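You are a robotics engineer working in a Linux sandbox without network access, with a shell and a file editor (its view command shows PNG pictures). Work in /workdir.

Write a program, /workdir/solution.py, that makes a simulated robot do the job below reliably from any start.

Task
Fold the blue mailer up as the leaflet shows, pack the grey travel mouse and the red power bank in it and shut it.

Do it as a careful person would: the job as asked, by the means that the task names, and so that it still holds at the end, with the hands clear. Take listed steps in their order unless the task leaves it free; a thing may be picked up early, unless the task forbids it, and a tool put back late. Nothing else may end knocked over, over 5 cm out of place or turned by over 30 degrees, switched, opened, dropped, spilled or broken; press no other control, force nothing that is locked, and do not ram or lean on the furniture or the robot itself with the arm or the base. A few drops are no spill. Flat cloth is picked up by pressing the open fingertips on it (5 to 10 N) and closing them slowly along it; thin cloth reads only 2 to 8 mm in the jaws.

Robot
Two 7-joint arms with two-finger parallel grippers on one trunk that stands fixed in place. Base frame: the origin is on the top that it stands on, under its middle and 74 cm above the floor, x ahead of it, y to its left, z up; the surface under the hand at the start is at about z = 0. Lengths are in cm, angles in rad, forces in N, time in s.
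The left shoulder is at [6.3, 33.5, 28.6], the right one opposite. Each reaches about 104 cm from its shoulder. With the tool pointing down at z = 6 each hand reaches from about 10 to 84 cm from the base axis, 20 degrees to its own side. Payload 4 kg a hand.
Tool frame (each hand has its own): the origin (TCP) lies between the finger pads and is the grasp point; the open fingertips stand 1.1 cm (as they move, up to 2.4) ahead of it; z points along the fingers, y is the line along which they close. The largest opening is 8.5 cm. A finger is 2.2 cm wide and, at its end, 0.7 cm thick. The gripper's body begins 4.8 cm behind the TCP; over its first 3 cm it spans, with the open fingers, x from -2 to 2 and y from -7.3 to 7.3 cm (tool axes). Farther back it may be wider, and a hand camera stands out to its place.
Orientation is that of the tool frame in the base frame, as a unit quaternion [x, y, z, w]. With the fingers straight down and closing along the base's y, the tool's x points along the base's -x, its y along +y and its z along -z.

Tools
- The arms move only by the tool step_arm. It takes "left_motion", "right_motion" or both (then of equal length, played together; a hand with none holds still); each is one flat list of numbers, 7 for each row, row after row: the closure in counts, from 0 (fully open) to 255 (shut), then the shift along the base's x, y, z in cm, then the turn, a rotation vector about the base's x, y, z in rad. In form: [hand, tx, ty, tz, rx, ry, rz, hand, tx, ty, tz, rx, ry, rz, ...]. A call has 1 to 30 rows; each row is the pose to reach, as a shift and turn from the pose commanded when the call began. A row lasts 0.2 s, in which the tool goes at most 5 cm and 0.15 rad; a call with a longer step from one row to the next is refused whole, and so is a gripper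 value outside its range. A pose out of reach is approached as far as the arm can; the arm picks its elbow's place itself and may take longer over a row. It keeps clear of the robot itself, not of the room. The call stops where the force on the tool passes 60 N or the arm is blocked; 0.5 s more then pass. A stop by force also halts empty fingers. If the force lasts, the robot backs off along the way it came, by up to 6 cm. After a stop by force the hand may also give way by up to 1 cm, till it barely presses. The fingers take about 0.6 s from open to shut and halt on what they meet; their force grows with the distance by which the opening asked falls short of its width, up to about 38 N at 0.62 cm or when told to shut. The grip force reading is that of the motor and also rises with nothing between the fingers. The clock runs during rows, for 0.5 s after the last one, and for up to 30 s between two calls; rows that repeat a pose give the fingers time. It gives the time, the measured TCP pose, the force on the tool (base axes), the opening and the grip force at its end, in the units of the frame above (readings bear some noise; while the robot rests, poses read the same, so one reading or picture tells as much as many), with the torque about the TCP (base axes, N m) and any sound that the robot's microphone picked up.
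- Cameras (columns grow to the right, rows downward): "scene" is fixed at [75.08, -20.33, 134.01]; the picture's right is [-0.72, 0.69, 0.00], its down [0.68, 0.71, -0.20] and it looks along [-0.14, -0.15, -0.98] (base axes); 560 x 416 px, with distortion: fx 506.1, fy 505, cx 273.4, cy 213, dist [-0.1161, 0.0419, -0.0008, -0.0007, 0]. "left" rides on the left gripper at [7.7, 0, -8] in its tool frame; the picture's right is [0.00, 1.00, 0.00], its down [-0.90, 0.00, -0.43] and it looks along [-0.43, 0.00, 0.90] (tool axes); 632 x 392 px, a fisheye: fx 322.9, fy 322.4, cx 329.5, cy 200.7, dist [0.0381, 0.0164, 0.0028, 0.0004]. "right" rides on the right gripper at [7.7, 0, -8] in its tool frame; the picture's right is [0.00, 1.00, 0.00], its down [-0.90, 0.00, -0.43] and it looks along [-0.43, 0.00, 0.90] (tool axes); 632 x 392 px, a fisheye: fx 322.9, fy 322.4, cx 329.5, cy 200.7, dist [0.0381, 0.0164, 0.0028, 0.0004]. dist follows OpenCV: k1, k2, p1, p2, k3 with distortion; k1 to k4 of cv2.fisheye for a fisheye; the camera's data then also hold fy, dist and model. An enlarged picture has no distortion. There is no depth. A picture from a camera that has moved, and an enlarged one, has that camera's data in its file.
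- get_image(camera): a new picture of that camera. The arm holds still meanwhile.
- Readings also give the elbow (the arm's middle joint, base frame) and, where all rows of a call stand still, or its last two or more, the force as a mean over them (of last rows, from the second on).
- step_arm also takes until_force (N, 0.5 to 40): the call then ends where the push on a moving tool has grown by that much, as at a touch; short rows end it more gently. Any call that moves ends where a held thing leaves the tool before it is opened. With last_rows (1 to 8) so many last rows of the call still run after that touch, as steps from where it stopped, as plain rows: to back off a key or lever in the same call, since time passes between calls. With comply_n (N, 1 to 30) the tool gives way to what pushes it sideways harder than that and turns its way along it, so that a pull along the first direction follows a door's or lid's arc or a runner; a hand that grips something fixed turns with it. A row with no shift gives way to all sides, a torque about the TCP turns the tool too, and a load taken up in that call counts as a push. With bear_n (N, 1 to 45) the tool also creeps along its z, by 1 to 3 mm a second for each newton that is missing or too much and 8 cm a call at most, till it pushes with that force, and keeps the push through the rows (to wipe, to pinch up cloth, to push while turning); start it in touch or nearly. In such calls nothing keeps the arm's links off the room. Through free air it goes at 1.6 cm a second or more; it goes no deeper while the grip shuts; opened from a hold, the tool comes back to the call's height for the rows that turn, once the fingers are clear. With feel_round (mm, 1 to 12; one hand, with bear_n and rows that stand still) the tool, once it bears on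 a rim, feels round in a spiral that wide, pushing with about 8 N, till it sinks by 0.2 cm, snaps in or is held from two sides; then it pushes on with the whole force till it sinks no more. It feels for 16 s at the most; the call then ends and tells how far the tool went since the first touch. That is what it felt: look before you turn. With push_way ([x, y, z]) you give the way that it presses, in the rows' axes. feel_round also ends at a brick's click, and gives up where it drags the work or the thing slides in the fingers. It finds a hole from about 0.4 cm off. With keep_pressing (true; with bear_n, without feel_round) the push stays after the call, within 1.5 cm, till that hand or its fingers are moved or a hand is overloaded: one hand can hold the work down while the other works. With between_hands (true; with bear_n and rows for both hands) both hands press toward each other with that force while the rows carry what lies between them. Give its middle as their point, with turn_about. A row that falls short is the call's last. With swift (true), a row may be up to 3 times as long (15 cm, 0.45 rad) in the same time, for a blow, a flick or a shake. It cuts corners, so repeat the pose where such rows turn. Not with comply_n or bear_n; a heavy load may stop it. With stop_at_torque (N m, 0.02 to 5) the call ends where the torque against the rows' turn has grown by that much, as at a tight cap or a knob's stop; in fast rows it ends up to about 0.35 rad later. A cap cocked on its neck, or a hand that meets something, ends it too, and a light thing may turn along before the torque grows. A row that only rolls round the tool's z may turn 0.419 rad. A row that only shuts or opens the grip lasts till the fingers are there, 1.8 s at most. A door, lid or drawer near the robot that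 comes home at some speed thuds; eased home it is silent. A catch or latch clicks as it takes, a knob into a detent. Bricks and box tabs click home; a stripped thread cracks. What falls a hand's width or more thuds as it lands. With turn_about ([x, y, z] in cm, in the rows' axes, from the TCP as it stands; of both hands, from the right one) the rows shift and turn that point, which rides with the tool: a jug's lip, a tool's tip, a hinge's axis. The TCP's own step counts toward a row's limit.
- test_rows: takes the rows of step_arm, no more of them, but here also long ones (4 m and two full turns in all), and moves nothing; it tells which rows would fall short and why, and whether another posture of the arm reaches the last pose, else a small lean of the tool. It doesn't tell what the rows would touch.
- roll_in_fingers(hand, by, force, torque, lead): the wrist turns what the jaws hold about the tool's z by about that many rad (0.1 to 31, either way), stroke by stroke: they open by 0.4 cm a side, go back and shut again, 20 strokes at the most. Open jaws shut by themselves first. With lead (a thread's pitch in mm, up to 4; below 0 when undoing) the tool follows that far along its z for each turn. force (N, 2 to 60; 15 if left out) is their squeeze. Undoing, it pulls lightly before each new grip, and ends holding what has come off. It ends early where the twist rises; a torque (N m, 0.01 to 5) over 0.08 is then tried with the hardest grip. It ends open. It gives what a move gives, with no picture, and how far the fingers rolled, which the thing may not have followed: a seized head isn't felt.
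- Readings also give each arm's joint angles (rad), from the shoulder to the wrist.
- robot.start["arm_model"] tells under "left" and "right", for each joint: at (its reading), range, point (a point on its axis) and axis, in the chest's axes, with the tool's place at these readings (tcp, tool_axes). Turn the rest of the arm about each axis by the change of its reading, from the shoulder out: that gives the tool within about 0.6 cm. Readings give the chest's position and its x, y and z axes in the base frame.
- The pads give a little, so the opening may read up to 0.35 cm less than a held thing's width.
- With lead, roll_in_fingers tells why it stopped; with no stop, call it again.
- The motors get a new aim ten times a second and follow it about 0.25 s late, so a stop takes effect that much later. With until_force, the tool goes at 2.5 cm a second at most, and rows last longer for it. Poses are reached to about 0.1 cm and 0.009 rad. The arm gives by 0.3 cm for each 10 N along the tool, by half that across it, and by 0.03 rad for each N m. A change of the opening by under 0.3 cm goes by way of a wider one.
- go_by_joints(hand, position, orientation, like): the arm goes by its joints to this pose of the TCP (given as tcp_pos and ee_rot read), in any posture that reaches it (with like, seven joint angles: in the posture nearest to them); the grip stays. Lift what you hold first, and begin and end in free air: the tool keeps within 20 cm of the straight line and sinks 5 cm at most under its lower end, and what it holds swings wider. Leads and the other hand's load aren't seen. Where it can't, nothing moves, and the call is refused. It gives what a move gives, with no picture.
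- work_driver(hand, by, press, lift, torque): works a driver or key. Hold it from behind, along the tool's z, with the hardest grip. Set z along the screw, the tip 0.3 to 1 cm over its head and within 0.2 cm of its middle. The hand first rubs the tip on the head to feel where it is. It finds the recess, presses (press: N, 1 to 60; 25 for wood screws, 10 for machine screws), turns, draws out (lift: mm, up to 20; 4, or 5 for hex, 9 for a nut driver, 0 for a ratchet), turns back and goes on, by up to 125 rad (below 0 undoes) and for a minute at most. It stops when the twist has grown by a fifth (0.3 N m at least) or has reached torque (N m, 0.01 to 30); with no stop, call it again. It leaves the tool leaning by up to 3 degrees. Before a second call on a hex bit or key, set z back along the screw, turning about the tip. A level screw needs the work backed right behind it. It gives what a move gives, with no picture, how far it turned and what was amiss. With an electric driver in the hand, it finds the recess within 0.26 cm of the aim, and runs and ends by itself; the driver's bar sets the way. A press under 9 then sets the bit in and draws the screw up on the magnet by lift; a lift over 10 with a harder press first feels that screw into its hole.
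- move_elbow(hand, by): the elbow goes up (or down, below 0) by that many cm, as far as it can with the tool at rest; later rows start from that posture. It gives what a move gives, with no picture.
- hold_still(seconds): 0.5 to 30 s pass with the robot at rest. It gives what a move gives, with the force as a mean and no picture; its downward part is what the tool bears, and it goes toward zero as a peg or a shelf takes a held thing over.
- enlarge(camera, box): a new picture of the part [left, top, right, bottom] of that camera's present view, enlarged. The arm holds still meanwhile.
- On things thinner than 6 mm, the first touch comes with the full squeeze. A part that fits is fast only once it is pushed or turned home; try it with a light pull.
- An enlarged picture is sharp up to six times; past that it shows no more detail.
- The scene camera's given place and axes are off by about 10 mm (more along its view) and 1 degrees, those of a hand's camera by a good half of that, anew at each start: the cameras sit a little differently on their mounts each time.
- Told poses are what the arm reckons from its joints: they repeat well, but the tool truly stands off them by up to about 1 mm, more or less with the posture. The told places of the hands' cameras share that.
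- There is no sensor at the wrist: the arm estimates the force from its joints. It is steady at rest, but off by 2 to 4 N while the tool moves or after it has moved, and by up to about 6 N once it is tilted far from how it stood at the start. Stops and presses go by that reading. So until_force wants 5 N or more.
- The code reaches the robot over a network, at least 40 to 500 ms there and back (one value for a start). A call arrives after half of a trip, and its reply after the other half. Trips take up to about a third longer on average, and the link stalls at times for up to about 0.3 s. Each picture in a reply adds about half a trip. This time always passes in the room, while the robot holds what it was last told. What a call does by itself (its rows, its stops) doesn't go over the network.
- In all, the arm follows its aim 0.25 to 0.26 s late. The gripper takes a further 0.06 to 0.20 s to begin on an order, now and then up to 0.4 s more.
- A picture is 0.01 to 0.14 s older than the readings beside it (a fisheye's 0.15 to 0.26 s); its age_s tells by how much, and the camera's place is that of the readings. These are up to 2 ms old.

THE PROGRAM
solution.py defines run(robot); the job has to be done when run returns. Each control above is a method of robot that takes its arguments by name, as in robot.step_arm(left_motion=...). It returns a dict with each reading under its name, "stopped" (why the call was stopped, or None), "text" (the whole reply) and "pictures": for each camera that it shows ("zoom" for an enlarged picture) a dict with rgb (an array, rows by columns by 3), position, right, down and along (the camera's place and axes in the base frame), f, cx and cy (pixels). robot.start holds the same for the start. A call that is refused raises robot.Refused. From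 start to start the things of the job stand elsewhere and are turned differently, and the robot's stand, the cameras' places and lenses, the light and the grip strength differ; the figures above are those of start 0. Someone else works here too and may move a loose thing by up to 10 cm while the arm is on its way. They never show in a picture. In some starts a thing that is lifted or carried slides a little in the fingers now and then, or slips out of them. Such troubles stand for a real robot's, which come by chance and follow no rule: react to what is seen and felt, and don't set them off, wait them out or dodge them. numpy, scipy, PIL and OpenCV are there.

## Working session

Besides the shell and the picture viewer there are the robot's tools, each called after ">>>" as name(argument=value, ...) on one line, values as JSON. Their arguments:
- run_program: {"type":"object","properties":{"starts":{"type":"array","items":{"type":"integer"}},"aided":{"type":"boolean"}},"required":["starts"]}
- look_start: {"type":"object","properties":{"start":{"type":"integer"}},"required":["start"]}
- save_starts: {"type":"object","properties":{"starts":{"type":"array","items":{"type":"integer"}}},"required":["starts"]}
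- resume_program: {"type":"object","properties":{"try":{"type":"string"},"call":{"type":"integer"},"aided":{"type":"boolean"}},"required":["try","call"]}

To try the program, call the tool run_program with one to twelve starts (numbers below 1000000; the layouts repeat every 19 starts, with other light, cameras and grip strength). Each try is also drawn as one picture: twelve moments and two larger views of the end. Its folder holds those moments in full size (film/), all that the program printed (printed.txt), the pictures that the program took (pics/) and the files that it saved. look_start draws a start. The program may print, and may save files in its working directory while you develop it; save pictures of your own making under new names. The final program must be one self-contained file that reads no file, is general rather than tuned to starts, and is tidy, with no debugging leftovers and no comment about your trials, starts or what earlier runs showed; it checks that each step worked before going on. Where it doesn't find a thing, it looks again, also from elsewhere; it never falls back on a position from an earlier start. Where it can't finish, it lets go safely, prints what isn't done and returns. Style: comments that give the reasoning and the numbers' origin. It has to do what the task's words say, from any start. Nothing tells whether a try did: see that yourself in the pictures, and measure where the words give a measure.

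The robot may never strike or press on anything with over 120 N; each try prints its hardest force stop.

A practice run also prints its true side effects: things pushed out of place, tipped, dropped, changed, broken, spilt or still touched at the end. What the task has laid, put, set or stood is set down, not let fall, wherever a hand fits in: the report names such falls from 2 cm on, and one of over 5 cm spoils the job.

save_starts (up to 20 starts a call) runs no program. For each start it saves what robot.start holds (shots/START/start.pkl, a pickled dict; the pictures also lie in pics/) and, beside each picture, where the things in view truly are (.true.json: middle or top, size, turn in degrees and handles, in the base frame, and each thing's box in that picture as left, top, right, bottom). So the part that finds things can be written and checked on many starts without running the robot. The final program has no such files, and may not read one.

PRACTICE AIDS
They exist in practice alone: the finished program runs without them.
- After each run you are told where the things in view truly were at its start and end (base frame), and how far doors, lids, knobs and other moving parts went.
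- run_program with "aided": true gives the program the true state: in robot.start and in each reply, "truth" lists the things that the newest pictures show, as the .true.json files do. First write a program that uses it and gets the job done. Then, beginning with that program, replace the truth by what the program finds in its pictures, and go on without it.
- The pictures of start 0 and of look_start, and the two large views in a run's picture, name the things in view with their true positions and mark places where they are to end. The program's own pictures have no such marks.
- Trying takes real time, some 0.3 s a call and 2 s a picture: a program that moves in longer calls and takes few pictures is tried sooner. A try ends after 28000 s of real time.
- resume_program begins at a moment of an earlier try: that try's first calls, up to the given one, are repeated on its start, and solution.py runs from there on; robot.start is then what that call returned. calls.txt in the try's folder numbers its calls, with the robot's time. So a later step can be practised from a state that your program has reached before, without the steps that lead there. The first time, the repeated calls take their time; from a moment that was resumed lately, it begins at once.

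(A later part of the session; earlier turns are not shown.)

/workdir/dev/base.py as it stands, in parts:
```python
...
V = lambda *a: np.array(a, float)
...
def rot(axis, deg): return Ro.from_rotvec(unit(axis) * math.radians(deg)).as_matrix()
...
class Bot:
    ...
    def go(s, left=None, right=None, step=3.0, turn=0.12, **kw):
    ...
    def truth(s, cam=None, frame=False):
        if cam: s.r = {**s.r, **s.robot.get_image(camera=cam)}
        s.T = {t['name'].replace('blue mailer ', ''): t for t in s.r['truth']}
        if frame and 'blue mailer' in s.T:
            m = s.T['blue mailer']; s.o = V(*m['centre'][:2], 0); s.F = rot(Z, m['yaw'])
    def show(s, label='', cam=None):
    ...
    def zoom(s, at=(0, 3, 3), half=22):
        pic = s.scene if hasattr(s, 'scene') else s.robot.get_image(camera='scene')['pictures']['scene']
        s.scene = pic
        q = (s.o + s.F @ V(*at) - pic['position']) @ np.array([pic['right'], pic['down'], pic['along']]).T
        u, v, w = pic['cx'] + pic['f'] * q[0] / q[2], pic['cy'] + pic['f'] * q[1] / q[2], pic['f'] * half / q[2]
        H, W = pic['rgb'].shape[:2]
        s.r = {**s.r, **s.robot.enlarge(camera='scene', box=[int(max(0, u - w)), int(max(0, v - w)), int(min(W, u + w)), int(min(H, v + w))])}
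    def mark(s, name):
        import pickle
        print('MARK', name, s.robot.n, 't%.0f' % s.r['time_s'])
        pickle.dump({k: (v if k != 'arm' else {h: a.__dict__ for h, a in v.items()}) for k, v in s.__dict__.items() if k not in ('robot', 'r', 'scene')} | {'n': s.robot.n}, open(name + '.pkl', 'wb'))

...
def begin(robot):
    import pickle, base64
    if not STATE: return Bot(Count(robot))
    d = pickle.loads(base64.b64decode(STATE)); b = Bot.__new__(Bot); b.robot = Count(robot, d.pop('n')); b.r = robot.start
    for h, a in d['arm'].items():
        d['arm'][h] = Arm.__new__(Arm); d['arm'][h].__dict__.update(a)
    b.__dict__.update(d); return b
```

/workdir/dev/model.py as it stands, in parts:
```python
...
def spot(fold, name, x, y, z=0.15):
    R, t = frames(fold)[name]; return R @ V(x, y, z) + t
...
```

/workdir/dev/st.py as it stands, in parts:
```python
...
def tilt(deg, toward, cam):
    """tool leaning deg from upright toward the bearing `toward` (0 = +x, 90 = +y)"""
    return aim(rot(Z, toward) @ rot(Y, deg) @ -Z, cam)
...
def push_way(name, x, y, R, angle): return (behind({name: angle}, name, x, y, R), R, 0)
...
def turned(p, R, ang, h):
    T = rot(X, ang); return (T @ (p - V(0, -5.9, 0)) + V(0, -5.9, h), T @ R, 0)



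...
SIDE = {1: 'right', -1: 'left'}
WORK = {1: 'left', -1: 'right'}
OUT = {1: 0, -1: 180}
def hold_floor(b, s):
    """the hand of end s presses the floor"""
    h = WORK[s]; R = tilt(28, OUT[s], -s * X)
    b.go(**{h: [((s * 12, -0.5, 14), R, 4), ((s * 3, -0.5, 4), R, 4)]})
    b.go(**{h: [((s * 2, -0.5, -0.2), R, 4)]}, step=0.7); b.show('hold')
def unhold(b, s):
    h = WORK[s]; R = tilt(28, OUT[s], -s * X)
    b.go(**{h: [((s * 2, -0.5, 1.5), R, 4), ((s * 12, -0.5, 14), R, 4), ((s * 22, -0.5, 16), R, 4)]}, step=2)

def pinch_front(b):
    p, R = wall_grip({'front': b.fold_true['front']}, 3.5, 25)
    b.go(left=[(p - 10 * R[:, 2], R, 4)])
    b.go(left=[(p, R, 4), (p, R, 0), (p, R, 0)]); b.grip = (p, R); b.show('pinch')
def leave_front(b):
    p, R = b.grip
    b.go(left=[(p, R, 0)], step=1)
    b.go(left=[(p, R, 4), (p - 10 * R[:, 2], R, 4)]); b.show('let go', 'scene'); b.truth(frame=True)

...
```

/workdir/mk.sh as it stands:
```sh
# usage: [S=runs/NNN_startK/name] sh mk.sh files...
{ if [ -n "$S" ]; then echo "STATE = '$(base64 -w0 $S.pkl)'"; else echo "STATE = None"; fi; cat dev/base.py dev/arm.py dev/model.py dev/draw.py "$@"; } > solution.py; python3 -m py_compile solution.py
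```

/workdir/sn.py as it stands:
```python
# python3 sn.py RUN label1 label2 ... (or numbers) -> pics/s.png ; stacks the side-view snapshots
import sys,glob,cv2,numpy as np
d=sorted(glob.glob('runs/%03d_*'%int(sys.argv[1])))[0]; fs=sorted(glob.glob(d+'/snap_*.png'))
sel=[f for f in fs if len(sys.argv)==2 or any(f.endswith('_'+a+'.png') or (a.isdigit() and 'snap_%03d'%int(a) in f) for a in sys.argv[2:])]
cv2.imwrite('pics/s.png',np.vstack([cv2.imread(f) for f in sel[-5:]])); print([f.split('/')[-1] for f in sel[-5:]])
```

>>> resume_program(try="023_start17", call=42, aided=true)

```text
start 17: the program ran to its end; ended at 178 s after 37 calls; force stops 0; side effects: none; picture: runs/025_start17/film.png
truly, at the start (base frame, cm): blue mailer middle [49.7, -31.3, 0.2], turned 147.0 degrees; grey travel mouse middle [61.4, -70.6, 1.1], turned 25.0 degrees; blue mailer inside top [49.4, -31.7, 0.3], turned 147.0 degrees; red power bank middle [27.0, -33.6, 0.9], turned 0.0 degrees; leaflet middle [36.2, -74.2, 13.3], turned 137.0 degrees; blue mailer right front ear middle [44.3, -17.3, 0.2], turned to -0.0 degrees (shut 90.0, open 0.0); blue mailer left lid wing middle [49.2, -52.5, 0.2], turned to 0.0 degrees (shut 90.0, open 0.0); blue mailer front wall middle [54.6, -23.8, 0.2], turned to 0.0 degrees (shut 90.0, open 0.0); blue mailer tuck flap middle [35.3, -53.6, 0.2], turned to -0.0 degrees (shut 90.0, open 0.0); blue mailer lid middle [39.9, -46.4, 0.2], turned to -0.0 degrees (shut 90.0, open 0.0); blue mailer left back ear middle [55.0, -45.4, 0.2], turned to 0.0 degrees (shut 90.0, open 0.0); blue mailer right outer wall middle [38.7, -24.3, 0.2], turned to -0.0 degrees (shut 90.0, open 0.0); blue mailer right wall top middle [35.8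, -22.4, 0.2], turned to 0.0 degrees (shut 90.0, open 0.0); blue mailer right inner wall middle [32.9, -20.6, 0.2], turned to 0.0 degrees (shut 90.0, open 0.0); blue mailer back wall middle [44.8, -39.0, 0.2], turned to -0.0 degrees (shut 90.0, open 0.0); blue mailer left front ear middle [64.7, -30.4, 0.2], turned to -0.0 degrees (shut 90.0, open 0.0)
truly, at the end (base frame, cm): blue mailer middle [46.2, -22.1, 0.2], turned 95.0 degrees; grey travel mouse middle [61.4, -70.6, 1.1], turned 25.0 degrees; blue mailer inside top [45.8, -22.1, 0.3], turned 95.0 degrees; red power bank middle [16.4, -31.9, 0.9], turned 20.0 degrees; blue mailer left front ear middle [51.9, -31.5, 4.0], turned to 80.8 degrees (shut 90.0, open 0.0); blue mailer front wall middle [53.4, -21.4, 3.0], turned to 65.1 degrees (shut 90.0, open 0.0); blue mailer left back ear middle [42.2, -32.3, 4.0], turned to 84.1 degrees (shut 90.0, open 0.0); blue mailer back wall middle [38.9, -22.8, 3.0], turned to 62.4 degrees (shut 90.0, open 0.0); blue mailer left outer wall middle [47.4, -35.0, 0.2], turned to 0.0 degrees (shut 90.0, open 0.0); blue mailer right inner wall middle [44.4, -2.3, 0.3], turned to 1.1 degrees (shut 90.0, open 0.0); blue mailer right wall top middle [44.7, -5.7, 0.2], turned to 1.1 degrees (shut 90.0, open 0.0); blue mailer left wall top middle [47.7, -38.5, 0.2], turned to 0.0 degrees (shut 90.0, open 0.0); blue mailer lid middle [34.8, -23.2, 10.9], turned to 0.5 degrees (shut 90.0, open 0.0); blue mailer right front ear middle [50.1, -11.9, 4.0], turned to 83.8 degrees (shut 90.0, open 0.0); blue mailer right back ear middle [40.3, -12.8, 4.0], turned to 82.8 degrees (shut 90.0, open 0.0); blue mailer right outer wall middle [45.0, -9.1, 0.2], turned to 0.1 degrees (shut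 90.0, open 0.0)
truly, parts that move: blue mailer right front ear turns from 90 (shut) to 0 (open) degrees: -0 at the start, -11.3 to 164 on the way, 83.8 at the end; blue mailer left lid wing turns from 90 (shut) to 0 (open) degrees: 0 at the start, 0 to 0 on the way, 0 at the end; blue mailer front wall turns from 90 (shut) to 0 (open) degrees: 0 at the start, 0 to 75.8 on the way, 65.1 at the end; blue mailer tuck flap turns from 90 (shut) to 0 (open) degrees: -0 at the start, -0 to 0.5 on the way, 0.5 at the end; blue mailer lid turns from 90 (shut) to 0 (open) degrees: -0 at the start, -0 to 0.5 on the way, 0.5 at the end; blue mailer left back ear turns from 90 (shut) to 0 (open) degrees: 0 at the start, -3.5 to 165.4 on the way, 84.1 at the end; blue mailer right outer wall turns from 90 (shut) to 0 (open) degrees: -0 at the start, -0 to 0.1 on the way, 0.1 at the end; blue mailer right wall top turns from 90 (shut) to 0 (open) degrees: 0 at the start, 0 to 1.2 on the way, 1.1 at the end
  >> right hand out of reach, approached as far as the arm can: row 5 (row 5: joint 6 at its end (1 is at the shoulder); short by 2.0 cm and 0.087 rad)
pinch:  |M 0.1,-0.1,0.2 y+0 t0 |L 3.5,-6.8,3.4 F-1,-3,-1 g0.3 s11 q87,-28,29,47 |R -24.6,5.7,23.3 F0,1,0 g0.0 s-43 q34,1,117,32
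let go: bw=69 |M 0.0,-0.0,0.2 y+0 t0 |L 7.8,-9.0,12.1 F-0,-2,0 g4.0 s15 q58,-17,64,57
MARK turned 51 t112
hold:  |M -0.2,-0.1,0.2 y+0 t0 |L 2.0,-0.7,0.7 F5,-1,14 g4.1 s15 q86,-16,20,58
back165: bw=63 lbe=165 |M -0.2,-0.2,0.2 y+0 t0 |R -6.3,4.7,2.7 F-2,0,1 g0.0 s-39 q107,-6,46,34
  elbow n -29.549992385785814
rel: lbe=84 |M -0.2,-0.2,0.2 y+0 t0 |R -22.1,0.0,9.0 F-0,1,-0 g0.0 s-38 q78,-3,78,34
front165: fw=68 lfe=159 |M -0.2,-0.2,0.2 y+0 t0 |R -6.3,-4.3,2.5 F-3,4,1 g0.0 s-40 q91,-7,54,29
  elbow n -29.627774131716343
rel: lfe=81 |M -0.2,-0.2,0.2 y+0 t0 |R -22.1,0.0,9.0 F0,0,-1 g0.0 s-38 q78,-3,78,34
MARK ears1 64 t144
hold:  |M 0.0,0.0,0.2 y+0 t0 |L 22.2,-0.4,16.0 F-2,-2,-1 g4.0 s13 q107,-23,34,75 |R -2.2,-0.5,0.7 F-4,6,24 g4.1 s-46 q109,32,36,73
back165: rbe=162 |M 0.0,0.0,0.2 y+0 t0 |L 6.3,4.8,2.8 F1,-7,0 g0.0 s22 q114,-130,26,95
rel: rbe=83 |M 0.0,0.0,0.2 y+0 t0 |L 22.1,-0.1,9.0 F-1,-3,1 g0.0 s26 q121,-85,23,67
front165: rfe=164 |M 0.0,0.0,0.2 y+0 t0 |L 6.3,-4.6,2.6 F2,-2,1 g0.0 s32 q99,-87,14,61
rel: fw=65 rfe=84 |M 0.0,0.0,0.2 y+0 t0 |L 22.0,-0.1,9.0 F0,-2,0 g0.0 s26 q121,-85,22,66
  STOP stopped in row 3 (right hand): the held thing left the tool; the commanded pose is now the measured one
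MARK ears2 77 t177
```

```bash
cd /workdir
python3 - <<'EOF'
s=open('dev/st.py').read()
s=s.replace("((s * 3, -0.5, 4), R, 4)]})","((s * 4.5, -0.5, 4), R, 4)]})").replace("((s * 2, -0.5, -0.2), R, 4)","((s * 4, -0.5, -0.2), R, 4)").replace("((s * 2, -0.5, 1.5), R, 4)","((s * 4, -0.5, 1.5), R, 4)")
s+='''
def swung(w, point, axis, deg):
    T = rot(axis, deg); return (T @ (V(*w[0]) - V(*point)) + V(*point), T @ w[1], w[2])

def roll_way(s, psi, outer=90, r=3.3, gap=None):
    n = SIDE[s]; fold = {n + ' outer': outer, n + ' top': psi / 2, n + ' inner': psi / 2}
    A = spot(fold, n + ' outer', s * (16.15 - r), 0, 0); B = spot(fold, n + ' inner', s * (16.82 + r), 0, 0)
    lean = math.degrees(math.atan2(B[2] - A[2], abs(A[0] - B[0])))
    return ((A + B) / 2, tilt(lean, OUT[s], -Y), np.linalg.norm(A - B) if gap is None else gap)

def st_under_left(b):
    R = tilt(50, 180, -Y)
    b.go(right=[((-26, 0, 12), R, 0), ((-26, 0, 1.2), R, 0)])
    pinch_front(b)
    b.go(left=[swung((*b.grip, 0), (22.5, 0, 0), Y, 8)], step=1); b.show('lifted', 'scene')
    b.go(right=[((-20.8, 0, 1.2), R, 0)], step=1.5); b.show('under')
    b.go(left=[swung((*b.grip, 0), (22.5, 0, 0), Y, 3)], step=1)
    leave_front(b)

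def st_raise(b, s):
    h = WORK[s]; name = SIDE[s] + ' outer'; hold_floor(b, -s)
    for part in (((20, 20.5, 53), (30, 20.5, 60), (45, 20.5, 70)), ((60, 20, 70), (75, 18, 70), (88, 16.5, 70))):
        b.go(**{h: [push_way(name, s * x, 0, tilt(l, OUT[s], -Y), a) for a, x, l in part]}, step=1); b.show('raise')

def st_roll(b, s):
    h = WORK[s]
    p, R, g = roll_way(s, 40)
    b.go(**{h: [(p + V(s * 1.3, 0, 0), R, g)]}, step=1); b.show('open')
    for part in ((40, 60), (75, 90), (105, 120), (135, 150), (165, 178)):
        b.go(**{h: [roll_way(s, a) for a in part]}, step=0.7); b.show('roll%d' % part[-1])
    b.go(**{h: [roll_way(s, 180, gap=0)] * 3}); b.show('squeeze')
    p, R, g = roll_way(s, 180, gap=4)
    b.go(**{h: [(p, R, g)] * 2}); b.show('opened')
'''
open('dev/st.py','w').write(s)
EOF
cat > dev/e.py <<'EOF'
def run(robot):
    b = begin(robot); b.truth('scene', frame=True)
    b.go(right=[((-20, 0, 16), tilt(35, 180, -Y), 0)])
    st_under_left(b); b.mark('under'); st_raise(b, -1); b.mark('raised'); st_roll(b, -1); b.mark('rolled')
    b.zoom(half=20)
EOF
S=runs/025_start17/ears2 sh mk.sh dev/st.py dev/e.py
```

```text
(no output)
```

>>> resume_program(try="025_start17", call=77, aided=true)

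```text
start 17: the program ran to its end; ended at 220 s after 26 calls; force stops 2, the hardest at 76 N; side effects: lost box is still touched; lost box left inner is still touched; picture: runs/026_start17/film.png
truly, at the start (base frame, cm): blue mailer middle [49.7, -31.3, 0.2], turned 147.0 degrees; grey travel mouse middle [61.4, -70.6, 1.1], turned 25.0 degrees; blue mailer inside top [49.4, -31.7, 0.3], turned 147.0 degrees; red power bank middle [27.0, -33.6, 0.9], turned 0.0 degrees; leaflet middle [36.2, -74.2, 13.3], turned 137.0 degrees; blue mailer right front ear middle [44.3, -17.3, 0.2], turned to -0.0 degrees (shut 90.0, open 0.0); blue mailer left lid wing middle [49.2, -52.5, 0.2], turned to 0.0 degrees (shut 90.0, open 0.0); blue mailer front wall middle [54.6, -23.8, 0.2], turned to 0.0 degrees (shut 90.0, open 0.0); blue mailer tuck flap middle [35.3, -53.6, 0.2], turned to -0.0 degrees (shut 90.0, open 0.0); blue mailer lid middle [39.9, -46.4, 0.2], turned to -0.0 degrees (shut 90.0, open 0.0); blue mailer left back ear middle [55.0, -45.4, 0.2], turned to 0.0 degrees (shut 90.0, open 0.0); blue mailer right outer wall middle [38.7, -24.3, 0.2], turned to -0.0 degrees (shut 90.0, open 0.0); blue mailer right wall top middle [35.8, -22.4, 0.2], turned to 0.0 degrees (shut 90.0, open 0.0); blue mailer right inner wall middle [32.9, -20.6, 0.2], turned to 0.0 degrees (shut 90.0, open 0.0); blue mailer back wall middle [44.8, -39.0, 0.2], turned to -0.0 degrees (shut 90.0, open 0.0); blue mailer left front ear middle [64.7, -30.4, 0.2], turned to -0.0 degrees (shut 90.0, open 0.0)
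truly, at the end (base frame, cm): blue mailer middle [46.4, -21.1, 0.2], turned 95.0 degrees; grey travel mouse middle [61.4, -70.6, 1.1], turned 25.0 degrees; blue mailer inside top [46.0, -21.2, 0.3], turned 95.0 degrees; red power bank middle [16.4, -31.9, 0.9], turned 20.0 degrees; blue mailer left wall top middle [47.3, -31.3, 6.8], turned to 16.6 degrees (shut 90.0, open 0.0); blue mailer left inner wall middle [47.0, -28.2, 6.9], turned to 82.1 degrees (shut 90.0, open 0.0); blue mailer left outer wall middle [47.3, -31.2, 3.3], turned to 85.5 degrees (shut 90.0, open 0.0); blue mailer left front ear middle [52.2, -30.3, 4.1], turned to 87.1 degrees (shut 90.0, open 0.0); blue mailer left back ear middle [41.9, -30.8, 4.1], turned to 96.2 degrees (shut 90.0, open 0.0); blue mailer right front ear middle [50.5, -10.9, 4.1], turned to 83.5 degrees (shut 90.0, open 0.0); blue mailer right back ear middle [40.2, -11.8, 4.1], turned to 82.5 degrees (shut 90.0, open 0.0); blue mailer front wall middle [53.7, -20.5, 2.9], turned to 61.4 degrees (shut 90.0, open 0.0); blue mailer right outer wall middle [45.2, -8.2, 0.2], turned to 0.2 degrees (shut 90.0, open 0.0); blue mailer back wall middle [38.8, -21.8, 2.8], turned to 57.9 degrees (shut 90.0, open 0.0); blue mailer right wall top middle [44.9, -4.7, 0.2], turned to 1.0 degrees (shut 90.0, open 0.0); blue mailer left lid wing middle [35.0, -33.2, 10.4], turned to 0.0 degrees (shut 90.0, open 0.0)
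truly, parts that move: blue mailer right front ear turns from 90 (shut) to 0 (open) degrees: -0 at the start, -11.3 to 164 on the way, 83.5 at the end; blue mailer left lid wing turns from 90 (shut) to 0 (open) degrees: 0 at the start, 0 to 0 on the way, 0 at the end; blue mailer front wall turns from 90 (shut) to 0 (open) degrees: 0 at the start, 0 to 75.8 on the way, 61.4 at the end; blue mailer tuck flap turns from 90 (shut) to 0 (open) degrees: -0 at the start, -0 to 0.5 on the way, 0.5 at the end; blue mailer lid turns from 90 (shut) to 0 (open) degrees: -0 at the start, -0 to 0.5 on the way, 0.4 at the end; blue mailer left back ear turns from 90 (shut) to 0 (open) degrees: 0 at the start, -3.5 to 165.4 on the way, 96.2 at the end; blue mailer right outer wall turns from 90 (shut) to 0 (open) degrees: -0 at the start, -0 to 3.8 on the way, 0.2 at the end; blue mailer right wall top turns from 90 (shut) to 0 (open) degrees: 0 at the start, 0 to 1.6 on the way, 1 at the end
  elbow n -29.8399061660723
pinch:  |M 0.0,0.0,0.2 y+0 t0 |L 3.5,-7.3,3.1 F-0,-3,2 g0.3 s17 q41,-20,72,54 |R -25.9,0.1,1.1 F-1,2,-0 g0.0 s-37 q69,-0,79,40
  elbow n -29.8399061660723
lifted: fw=60 row=4 |M 0.2,-0.1,2.8 y+0 t10 |L 4.1,-7.3,5.7 F-2,-3,3 g0.3 s21 q52,-24,65,63
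under:  |M 0.2,-0.1,2.7 y+0 t10 |R -20.7,0.1,1.2 F-1,2,0 g0.0 s-38 q79,-2,70,38
let go: fw=65 liw=2 low=3 lwt=2 row=2 |M 1.0,-0.2,1.1 y+0 t4 |L 7.7,-11.1,11.3 F-1,-4,0 g4.0 s17 q35,-19,83,53
MARK under 89 t196
hold: liw=5 low=10 lwt=6 |M -0.1,0.0,0.2 y+0 t0 |L 4.0,-0.7,0.7 F8,3,17 g4.1 s15 q91,-18,18,63
  elbow n -30.96420594815892
raise: low=40 |M -0.1,0.0,0.2 y+0 t0 |R -17.9,0.0,7.1 F-1,2,-1 g0.0 s-45 q73,-9,84,38
  elbow n -29.415642097360372
raise: lbe=88 lfe=88 liw=2 low=87 lwt=2 |M -0.1,0.0,0.2 y+0 t0 |R -10.5,0.1,6.7 F-3,1,-1 g0.0 s-46 q85,-12,71,38
MARK raised 93 t207
  elbow n -29.132799384885757
open: lbe=96 lfe=96 liw=5 low=93 lwt=6 |M -0.1,0.0,0.2 y+0 t0 |R -10.0,0.1,6.5 F-4,1,1 g7.0 s-46 q87,-12,69,39
roll60: lbe=114 lfe=116 liw=13 low=100 lwt=19 |M -0.1,0.0,0.2 y+0 t0 |R -8.3,0.0,6.1 F-4,2,3 g6.5 s-43 q94,-11,60,36
roll90: lbe=117 lfe=118 liw=16 lwt=49 |M -0.1,0.0,0.2 y+0 t0 |R -7.9,0.1,5.2 F-1,1,5 g5.6 s-35 q101,-8,50,30
roll120: fw=63 liw=52 lwt=37 |M -0.1,0.0,0.2 y+0 t0 |R -7.8,0.0,5.1 F1,4,21 g4.5 s-27 q106,-5,43,22
roll150: liw=62 low=102 lwt=31 |M -0.1,0.0,0.2 y+0 t0 |R -7.5,0.0,5.7 F16,9,49 g3.1 s-18 q109,-0,39,10
  STOP stopped in row 3 (right hand): the force on the tool passed its limit at 68 N (the readings are from after the stop); the commanded pose is now the measured one
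roll178: row=0 |M 0.0,0.0,0.2 y+0 t0 |R -7.8,-0.0,6.5 F-4,3,13 g1.6 s-16 q109,1,39,7
  STOP stopped in row 3 (right hand): the force on the tool passed its limit at 76 N (the readings are from after the stop); the commanded pose is now the measured one
squeeze: lbe=120 liw=40 lwt=40 |M 0.0,0.0,0.2 y+0 t0 |R -7.7,-0.1,6.9 F-0,3,9 g0.0 s-11 q110,6,39,-3
opened: bw=58 lbe=96 lfe=87 liw=82 low=86 lwt=17 |M -0.0,-0.1,0.2 y+0 t0 |R -8.9,-0.2,3.9 F8,4,23 g4.6 s-8 q112,11,33,-8
MARK rolled 101 t219
```

```bash
cd /workdir
python3 sn.py 26 roll60 roll90 roll120 roll150 opened; python3 - <<'EOF'
import cv2
im=cv2.imread('/workdir/pics/s.png'); import numpy as np
rows=[cv2.resize(im[k*300+90:k*300+290,60:300],None,fx=2,fy=2) for k in range(5)]
rows.append(cv2.resize(im[390:590,600:840],None,fx=2,fy=2))
cv2.imwrite('/workdir/pics/s2.png',np.vstack([np.hstack(rows[:3]),np.hstack(rows[3:])]))
EOF
```

```text
['snap_046_roll60.png', 'snap_047_roll90.png', 'snap_048_roll120.png', 'snap_049_roll150.png', 'snap_052_opened.png']
```

View /workdir/pics/s2.png

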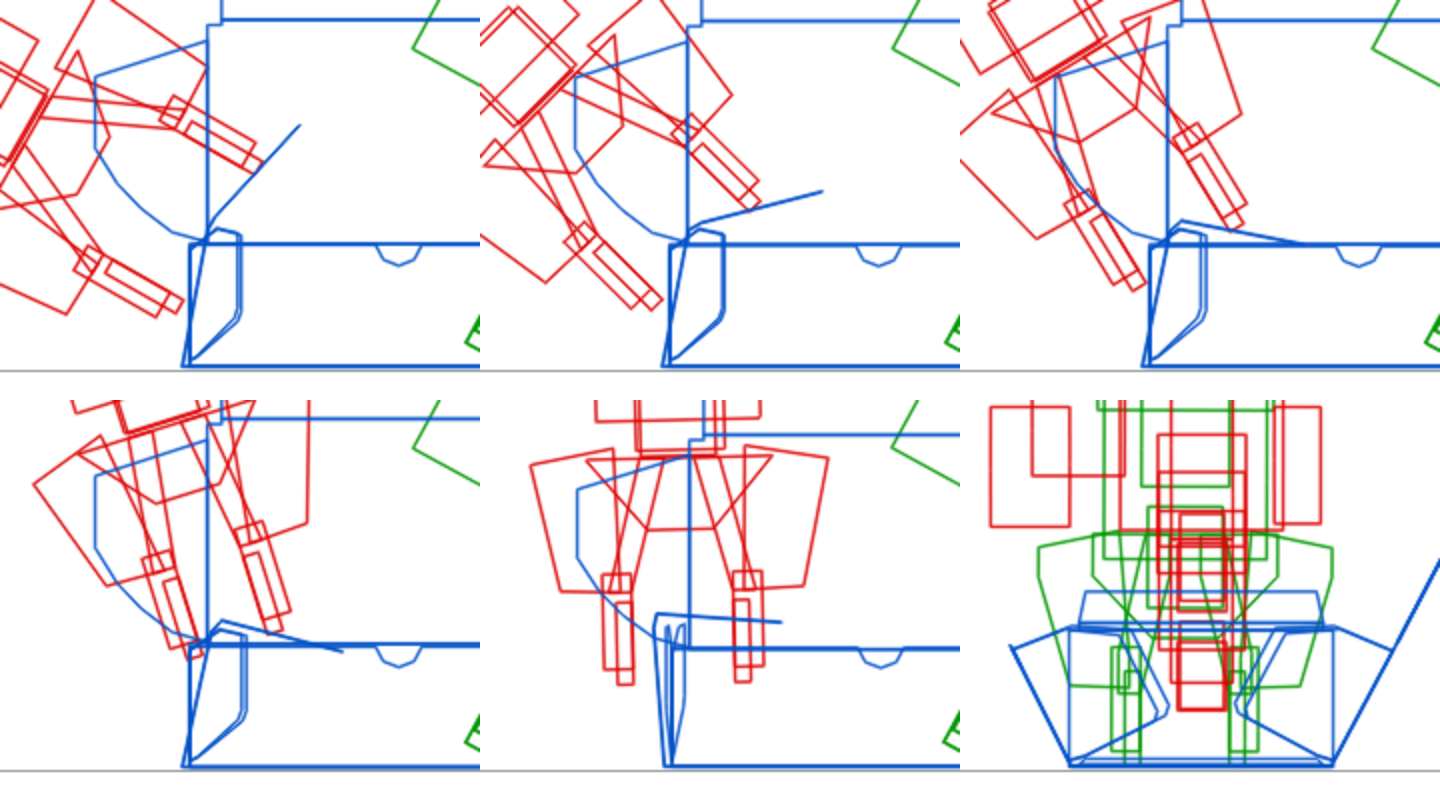

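```bash
cd /workdir
python3 - <<'EOF'
s=open('dev/st.py').read()
s=s[:s.index("def st_roll")]
s=s.replace("def roll_way(s, psi, outer=90, r=3.3, gap=None)","def roll_way(s, psi, outer=90, r=3.8, gap=None)")
s+='''def ear_press(s, wall, depth):
    p = spot({'back': wall, 'right back ear': 90}, 'right back ear', 13.6, 10.93)
    return ((s * 9.8, 0, p[2] - depth), tilt(0, 0, -s * X), 2 * (p[1] - 0.7))

def st_stand(b, s):
    h = WORK[s]; k = WORK[-s]; name = SIDE[s] + ' outer'
    b.go(**{h: [push_way(name, s * 16.5, 0, tilt(70, OUT[s], -Y), a) for a in (70, 55, 40)]}, step=1.5); b.show('backed')
    R = tilt(28, OUT[-s], s * X); p, Rv, g = ear_press(-s, 62, -3)
    b.go(**{k: [((-s * 4, -0.5, 1.5), R, 4), ((-s * 6, 0, 9), R, 4), (p, Rv, g)]}, step=2)
    b.go(**{k: [ear_press(-s, 62, 0.2)]}, step=0.7); b.show('on ears')
    b.go(**{k: [ear_press(-s, w, d) for w, d in ((70, 0.3), (78, 0.3), (85, 0.4), (92, 0.6), (92, 0.6))]}, step=0.5); b.show('stood', 'scene')

def st_roll(b, s):
    h = WORK[s]; name = SIDE[s] + ' outer'
    b.go(**{h: [push_way(name, s * 16.5, 0, tilt(70, OUT[s], -Y), a) for a in (55, 70, 86)]}, step=1); b.show('again')
    p, R, g = roll_way(s, 40)
    b.go(**{h: [(p + V(s * 1.5, 0, 0), R, g)]}, step=1); b.show('open')
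    for part in ((40, 60), (75, 90), (105, 120), (135, 150), (165, 178)):
        ok = b.go(**{h: [roll_way(s, a) for a in part]}, step=0.7, until_force=25); b.show('roll%d' % part[-1])
        if not ok: return
    b.go(**{h: [roll_way(s, 180, gap=0)] * 3}); b.show('squeeze')
    p, R, g = roll_way(s, 180, gap=4)
    b.go(**{h: [(p, R, g)] * 2}); b.show('opened')
    b.go(**{h: [(p + 10 * Z, R, g)]}); b.show('up')
    p, R, g = ear_press(-s, 92, -5)
    b.go(**{WORK[-s]: [(p, R, g)]}); b.show('free', 'scene')
'''
open('dev/st.py','w').write(s)
open('sx.py','w').write('''# python3 sx.py RUN labels -> pics/s.png : enlarged x-z views (left half if no R arg)
import sys,glob,cv2,numpy as np
d=sorted(glob.glob('runs/%03d_*'%int(sys.argv[1])))[0]; fs=sorted(glob.glob(d+'/snap_*.png'))
x0={'L':60,'R':220,'Y':600}[sys.argv[2]]
sel=[f for f in fs if any(f.endswith('_'+a+'.png') or (a.isdigit() and 'snap_%03d'%int(a) in f) for a in sys.argv[3:])][-6:]
t=[cv2.resize(cv2.imread(f)[60:290,x0:x0+250],None,fx=1.6,fy=1.6) for f in sel]
while len(t)%3: t.append(t[0]*0+255)
cv2.imwrite('pics/s.png',np.vstack([np.hstack(t[i:i+3]) for i in range(0,len(t),3)])); print([f.split('/')[-1] for f in sel])
''')
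EOF
cat > dev/e.py <<'EOF'
def run(robot):
    b = begin(robot)
    st_stand(b, -1); b.mark('stood'); st_roll(b, -1); b.mark('rolled')
    b.zoom(half=20)
EOF
S=runs/026_start17/raised sh mk.sh dev/st.py dev/e.py
```

```text
(no output)
```

>>> resume_program(try="026_start17", call=93, aided=true)

```text
start 17: the program ran to its end; ended at 239 s after 19 calls; force stops 0; side effects: none; picture: runs/027_start17/film.png
truly, at the start (base frame, cm): blue mailer middle [49.7, -31.3, 0.2], turned 147.0 degrees; grey travel mouse middle [61.4, -70.6, 1.1], turned 25.0 degrees; blue mailer inside top [49.4, -31.7, 0.3], turned 147.0 degrees; red power bank middle [27.0, -33.6, 0.9], turned 0.0 degrees; leaflet middle [36.2, -74.2, 13.3], turned 137.0 degrees; blue mailer right front ear middle [44.3, -17.3, 0.2], turned to -0.0 degrees (shut 90.0, open 0.0); blue mailer left lid wing middle [49.2, -52.5, 0.2], turned to 0.0 degrees (shut 90.0, open 0.0); blue mailer front wall middle [54.6, -23.8, 0.2], turned to 0.0 degrees (shut 90.0, open 0.0); blue mailer tuck flap middle [35.3, -53.6, 0.2], turned to -0.0 degrees (shut 90.0, open 0.0); blue mailer lid middle [39.9, -46.4, 0.2], turned to -0.0 degrees (shut 90.0, open 0.0); blue mailer left back ear middle [55.0, -45.4, 0.2], turned to 0.0 degrees (shut 90.0, open 0.0); blue mailer right outer wall middle [38.7, -24.3, 0.2], turned to -0.0 degrees (shut 90.0, open 0.0); blue mailer right wall top middle [35.8, -22.4, 0.2], turned to 0.0 degrees (shut 90.0, open 0.0); blue mailer right inner wall middle [32.9, -20.6, 0.2], turned to 0.0 degrees (shut 90.0, open 0.0); blue mailer back wall middle [44.8, -39.0, 0.2], turned to -0.0 degrees (shut 90.0, open 0.0); blue mailer left front ear middle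 [64.7, -30.4, 0.2], turned to -0.0 degrees (shut 90.0, open 0.0)
truly, at the end (base frame, cm): blue mailer middle [46.3, -21.3, 0.2], turned 95.0 degrees; grey travel mouse middle [61.4, -70.6, 1.1], turned 25.0 degrees; blue mailer inside top [45.9, -21.3, 0.3], turned 95.0 degrees; red power bank middle [16.4, -31.9, 0.9], turned 20.0 degrees; blue mailer left inner wall middle [47.3, -32.4, 7.2], turned to 59.3 degrees (shut 90.0, open 0.0); blue mailer right lid wing middle [36.1, -11.2, 11.8], turned to 0.0 degrees (shut 90.0, open 0.0); blue mailer right front ear middle [49.4, -11.0, 3.7], turned to 80.2 degrees (shut 90.0, open 0.0); blue mailer right back ear middle [41.2, -11.7, 3.7], turned to 78.8 degrees (shut 90.0, open 0.0); blue mailer left lid wing middle [38.2, -33.1, 11.8], turned to 0.0 degrees (shut 90.0, open 0.0); blue mailer left wall top middle [47.6, -35.1, 5.4], turned to 40.7 degrees (shut 90.0, open 0.0); blue mailer left back ear middle [43.0, -31.4, 3.7], turned to 84.2 degrees (shut 90.0, open 0.0); blue mailer left front ear middle [51.3, -30.8, 3.7], turned to 80.9 degrees (shut 90.0, open 0.0); blue mailer right outer wall middle [45.1, -8.4, 0.2], turned to 0.6 degrees (shut 90.0, open 0.0); blue mailer left outer wall middle [47.4, -33.1, 2.6], turned to 50.4 degrees (shut 90.0, open 0.0); blue mailer lid middle [37.2, -22.2, 11.8], turned to -1.1 degrees (shut 90.0, open 0.0); blue mailer right wall top middle [44.7, -4.9, 0.2], turned to 1.0 degrees (shut 90.0, open 0.0)
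truly, parts that move: blue mailer right front ear turns from 90 (shut) to 0 (open) degrees: -0 at the start, -0 to 85.6 on the way, 80.2 at the end; blue mailer left lid wing turns from 90 (shut) to 0 (open) degrees: 0 at the start, 0 to 0 on the way, 0 at the end; blue mailer front wall turns from 90 (shut) to 0 (open) degrees: 0 at the start, 0 to 92.3 on the way, 76.4 at the end; blue mailer tuck flap turns from 90 (shut) to 0 (open) degrees: -0 at the start, -0 to -0 on the way, -0 at the end; blue mailer lid turns from 90 (shut) to 0 (open) degrees: -0 at the start, -4 to 0.5 on the way, -1.1 at the end; blue mailer left back ear turns from 90 (shut) to 0 (open) degrees: 0 at the start, 0 to 90 on the way, 84.2 at the end; blue mailer right outer wall turns from 90 (shut) to 0 (open) degrees: -0 at the start, -0 to 3.8 on the way, 0.6 at the end; blue mailer right wall top turns from 90 (shut) to 0 (open) degrees: 0 at the start, 0 to 1.6 on the way, 1 at the end
  elbow n -30.12274887854692
backed: lbe=84 lfe=81 low=43 |M -0.1,0.0,0.2 y+0 t0 |R -15.4,0.1,3.8 F-2,2,-0 g0.0 s-45 q76,-9,79,40
  elbow n -30.11567781073506
on ears: row=0 |M 0.0,0.0,0.2 y+0 t0 |L 9.8,-0.1,6.6 F1,-3,7 g8.0 s-2 q72,-4,58,39
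  elbow n -30.11567781073506
stood: fw=92 lbe=86 lfe=88 rbe=85 |M 0.0,0.0,0.2 y+0 t0 |L 9.7,-0.2,4.9 F-1,-1,10 g1.9 s-2 q71,-4,57,40
MARK stood 98 t220
  elbow n -29.57120558922141
again: lbe=89 low=84 |M 0.0,0.0,0.3 y+0 t1 |R -10.7,0.1,6.7 F-2,2,-1 g0.0 s-46 q85,-11,72,38
  elbow n -29.139870452697618
open: lfe=90 liw=7 low=90 lwt=9 rfe=85 |M 0.0,0.0,0.4 y+0 t1 |R -10.2,0.1,6.4 F-4,1,1 g8.0 s-47 q87,-11,69,38
roll60: bw=90 liw=11 lwt=44 |M 0.0,0.0,0.2 y+0 t0 |R -8.1,0.1,5.9 F-1,3,1 g7.5 s-43 q94,-10,59,35
roll90: liw=15 lwt=68 |M 0.0,0.0,0.2 y+0 t0 |R -7.8,0.1,4.9 F-2,-0,4 g6.3 s-36 q101,-8,49,30
roll120: liw=43 lwt=72 |M 0.0,0.0,0.2 y+0 t0 |R -7.8,0.1,3.9 F-0,0,4 g4.8 s-27 q106,-4,41,21
roll150: liw=72 low=88 lwt=77 |M 0.0,0.0,0.2 y+0 t0 |R -8.5,0.1,3.0 F1,1,2 g2.9 s-17 q110,2,35,8
roll178: liw=100 lwt=73 |M 0.0,0.0,0.2 y+0 t0 |R -9.3,0.1,2.8 F4,1,3 g1.4 s-8 q112,10,33,-8
squeeze: liw=111 lwt=69 rbe=83 |M 0.0,0.0,0.2 y+0 t0 |R -9.5,0.0,2.8 F0,1,5 g0.9 s-7 q112,11,32,-9
opened: liw=94 lwt=62 |M 0.0,0.0,0.2 y+0 t0 |R -9.4,0.1,2.6 F1,-1,2 g4.1 s-7 q112,11,32,-9
up: lbe=87 liw=59 lwt=41 l=-4 rfe=83 |M -0.2,0.0,0.2 y+0 t0 |R -9.5,0.1,12.7 F0,1,1 g4.1 s-7 q107,8,48,-5
free: fw=76 lbe=84 lfe=81 low=50 l=-1 rbe=79 rfe=80 |M -0.2,0.0,0.2 y+0 t0 |L 9.8,-0.0,10.0 F-0,-2,-1 g1.8 s-2 q69,-3,64,39
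MARK rolled 110 t238
```

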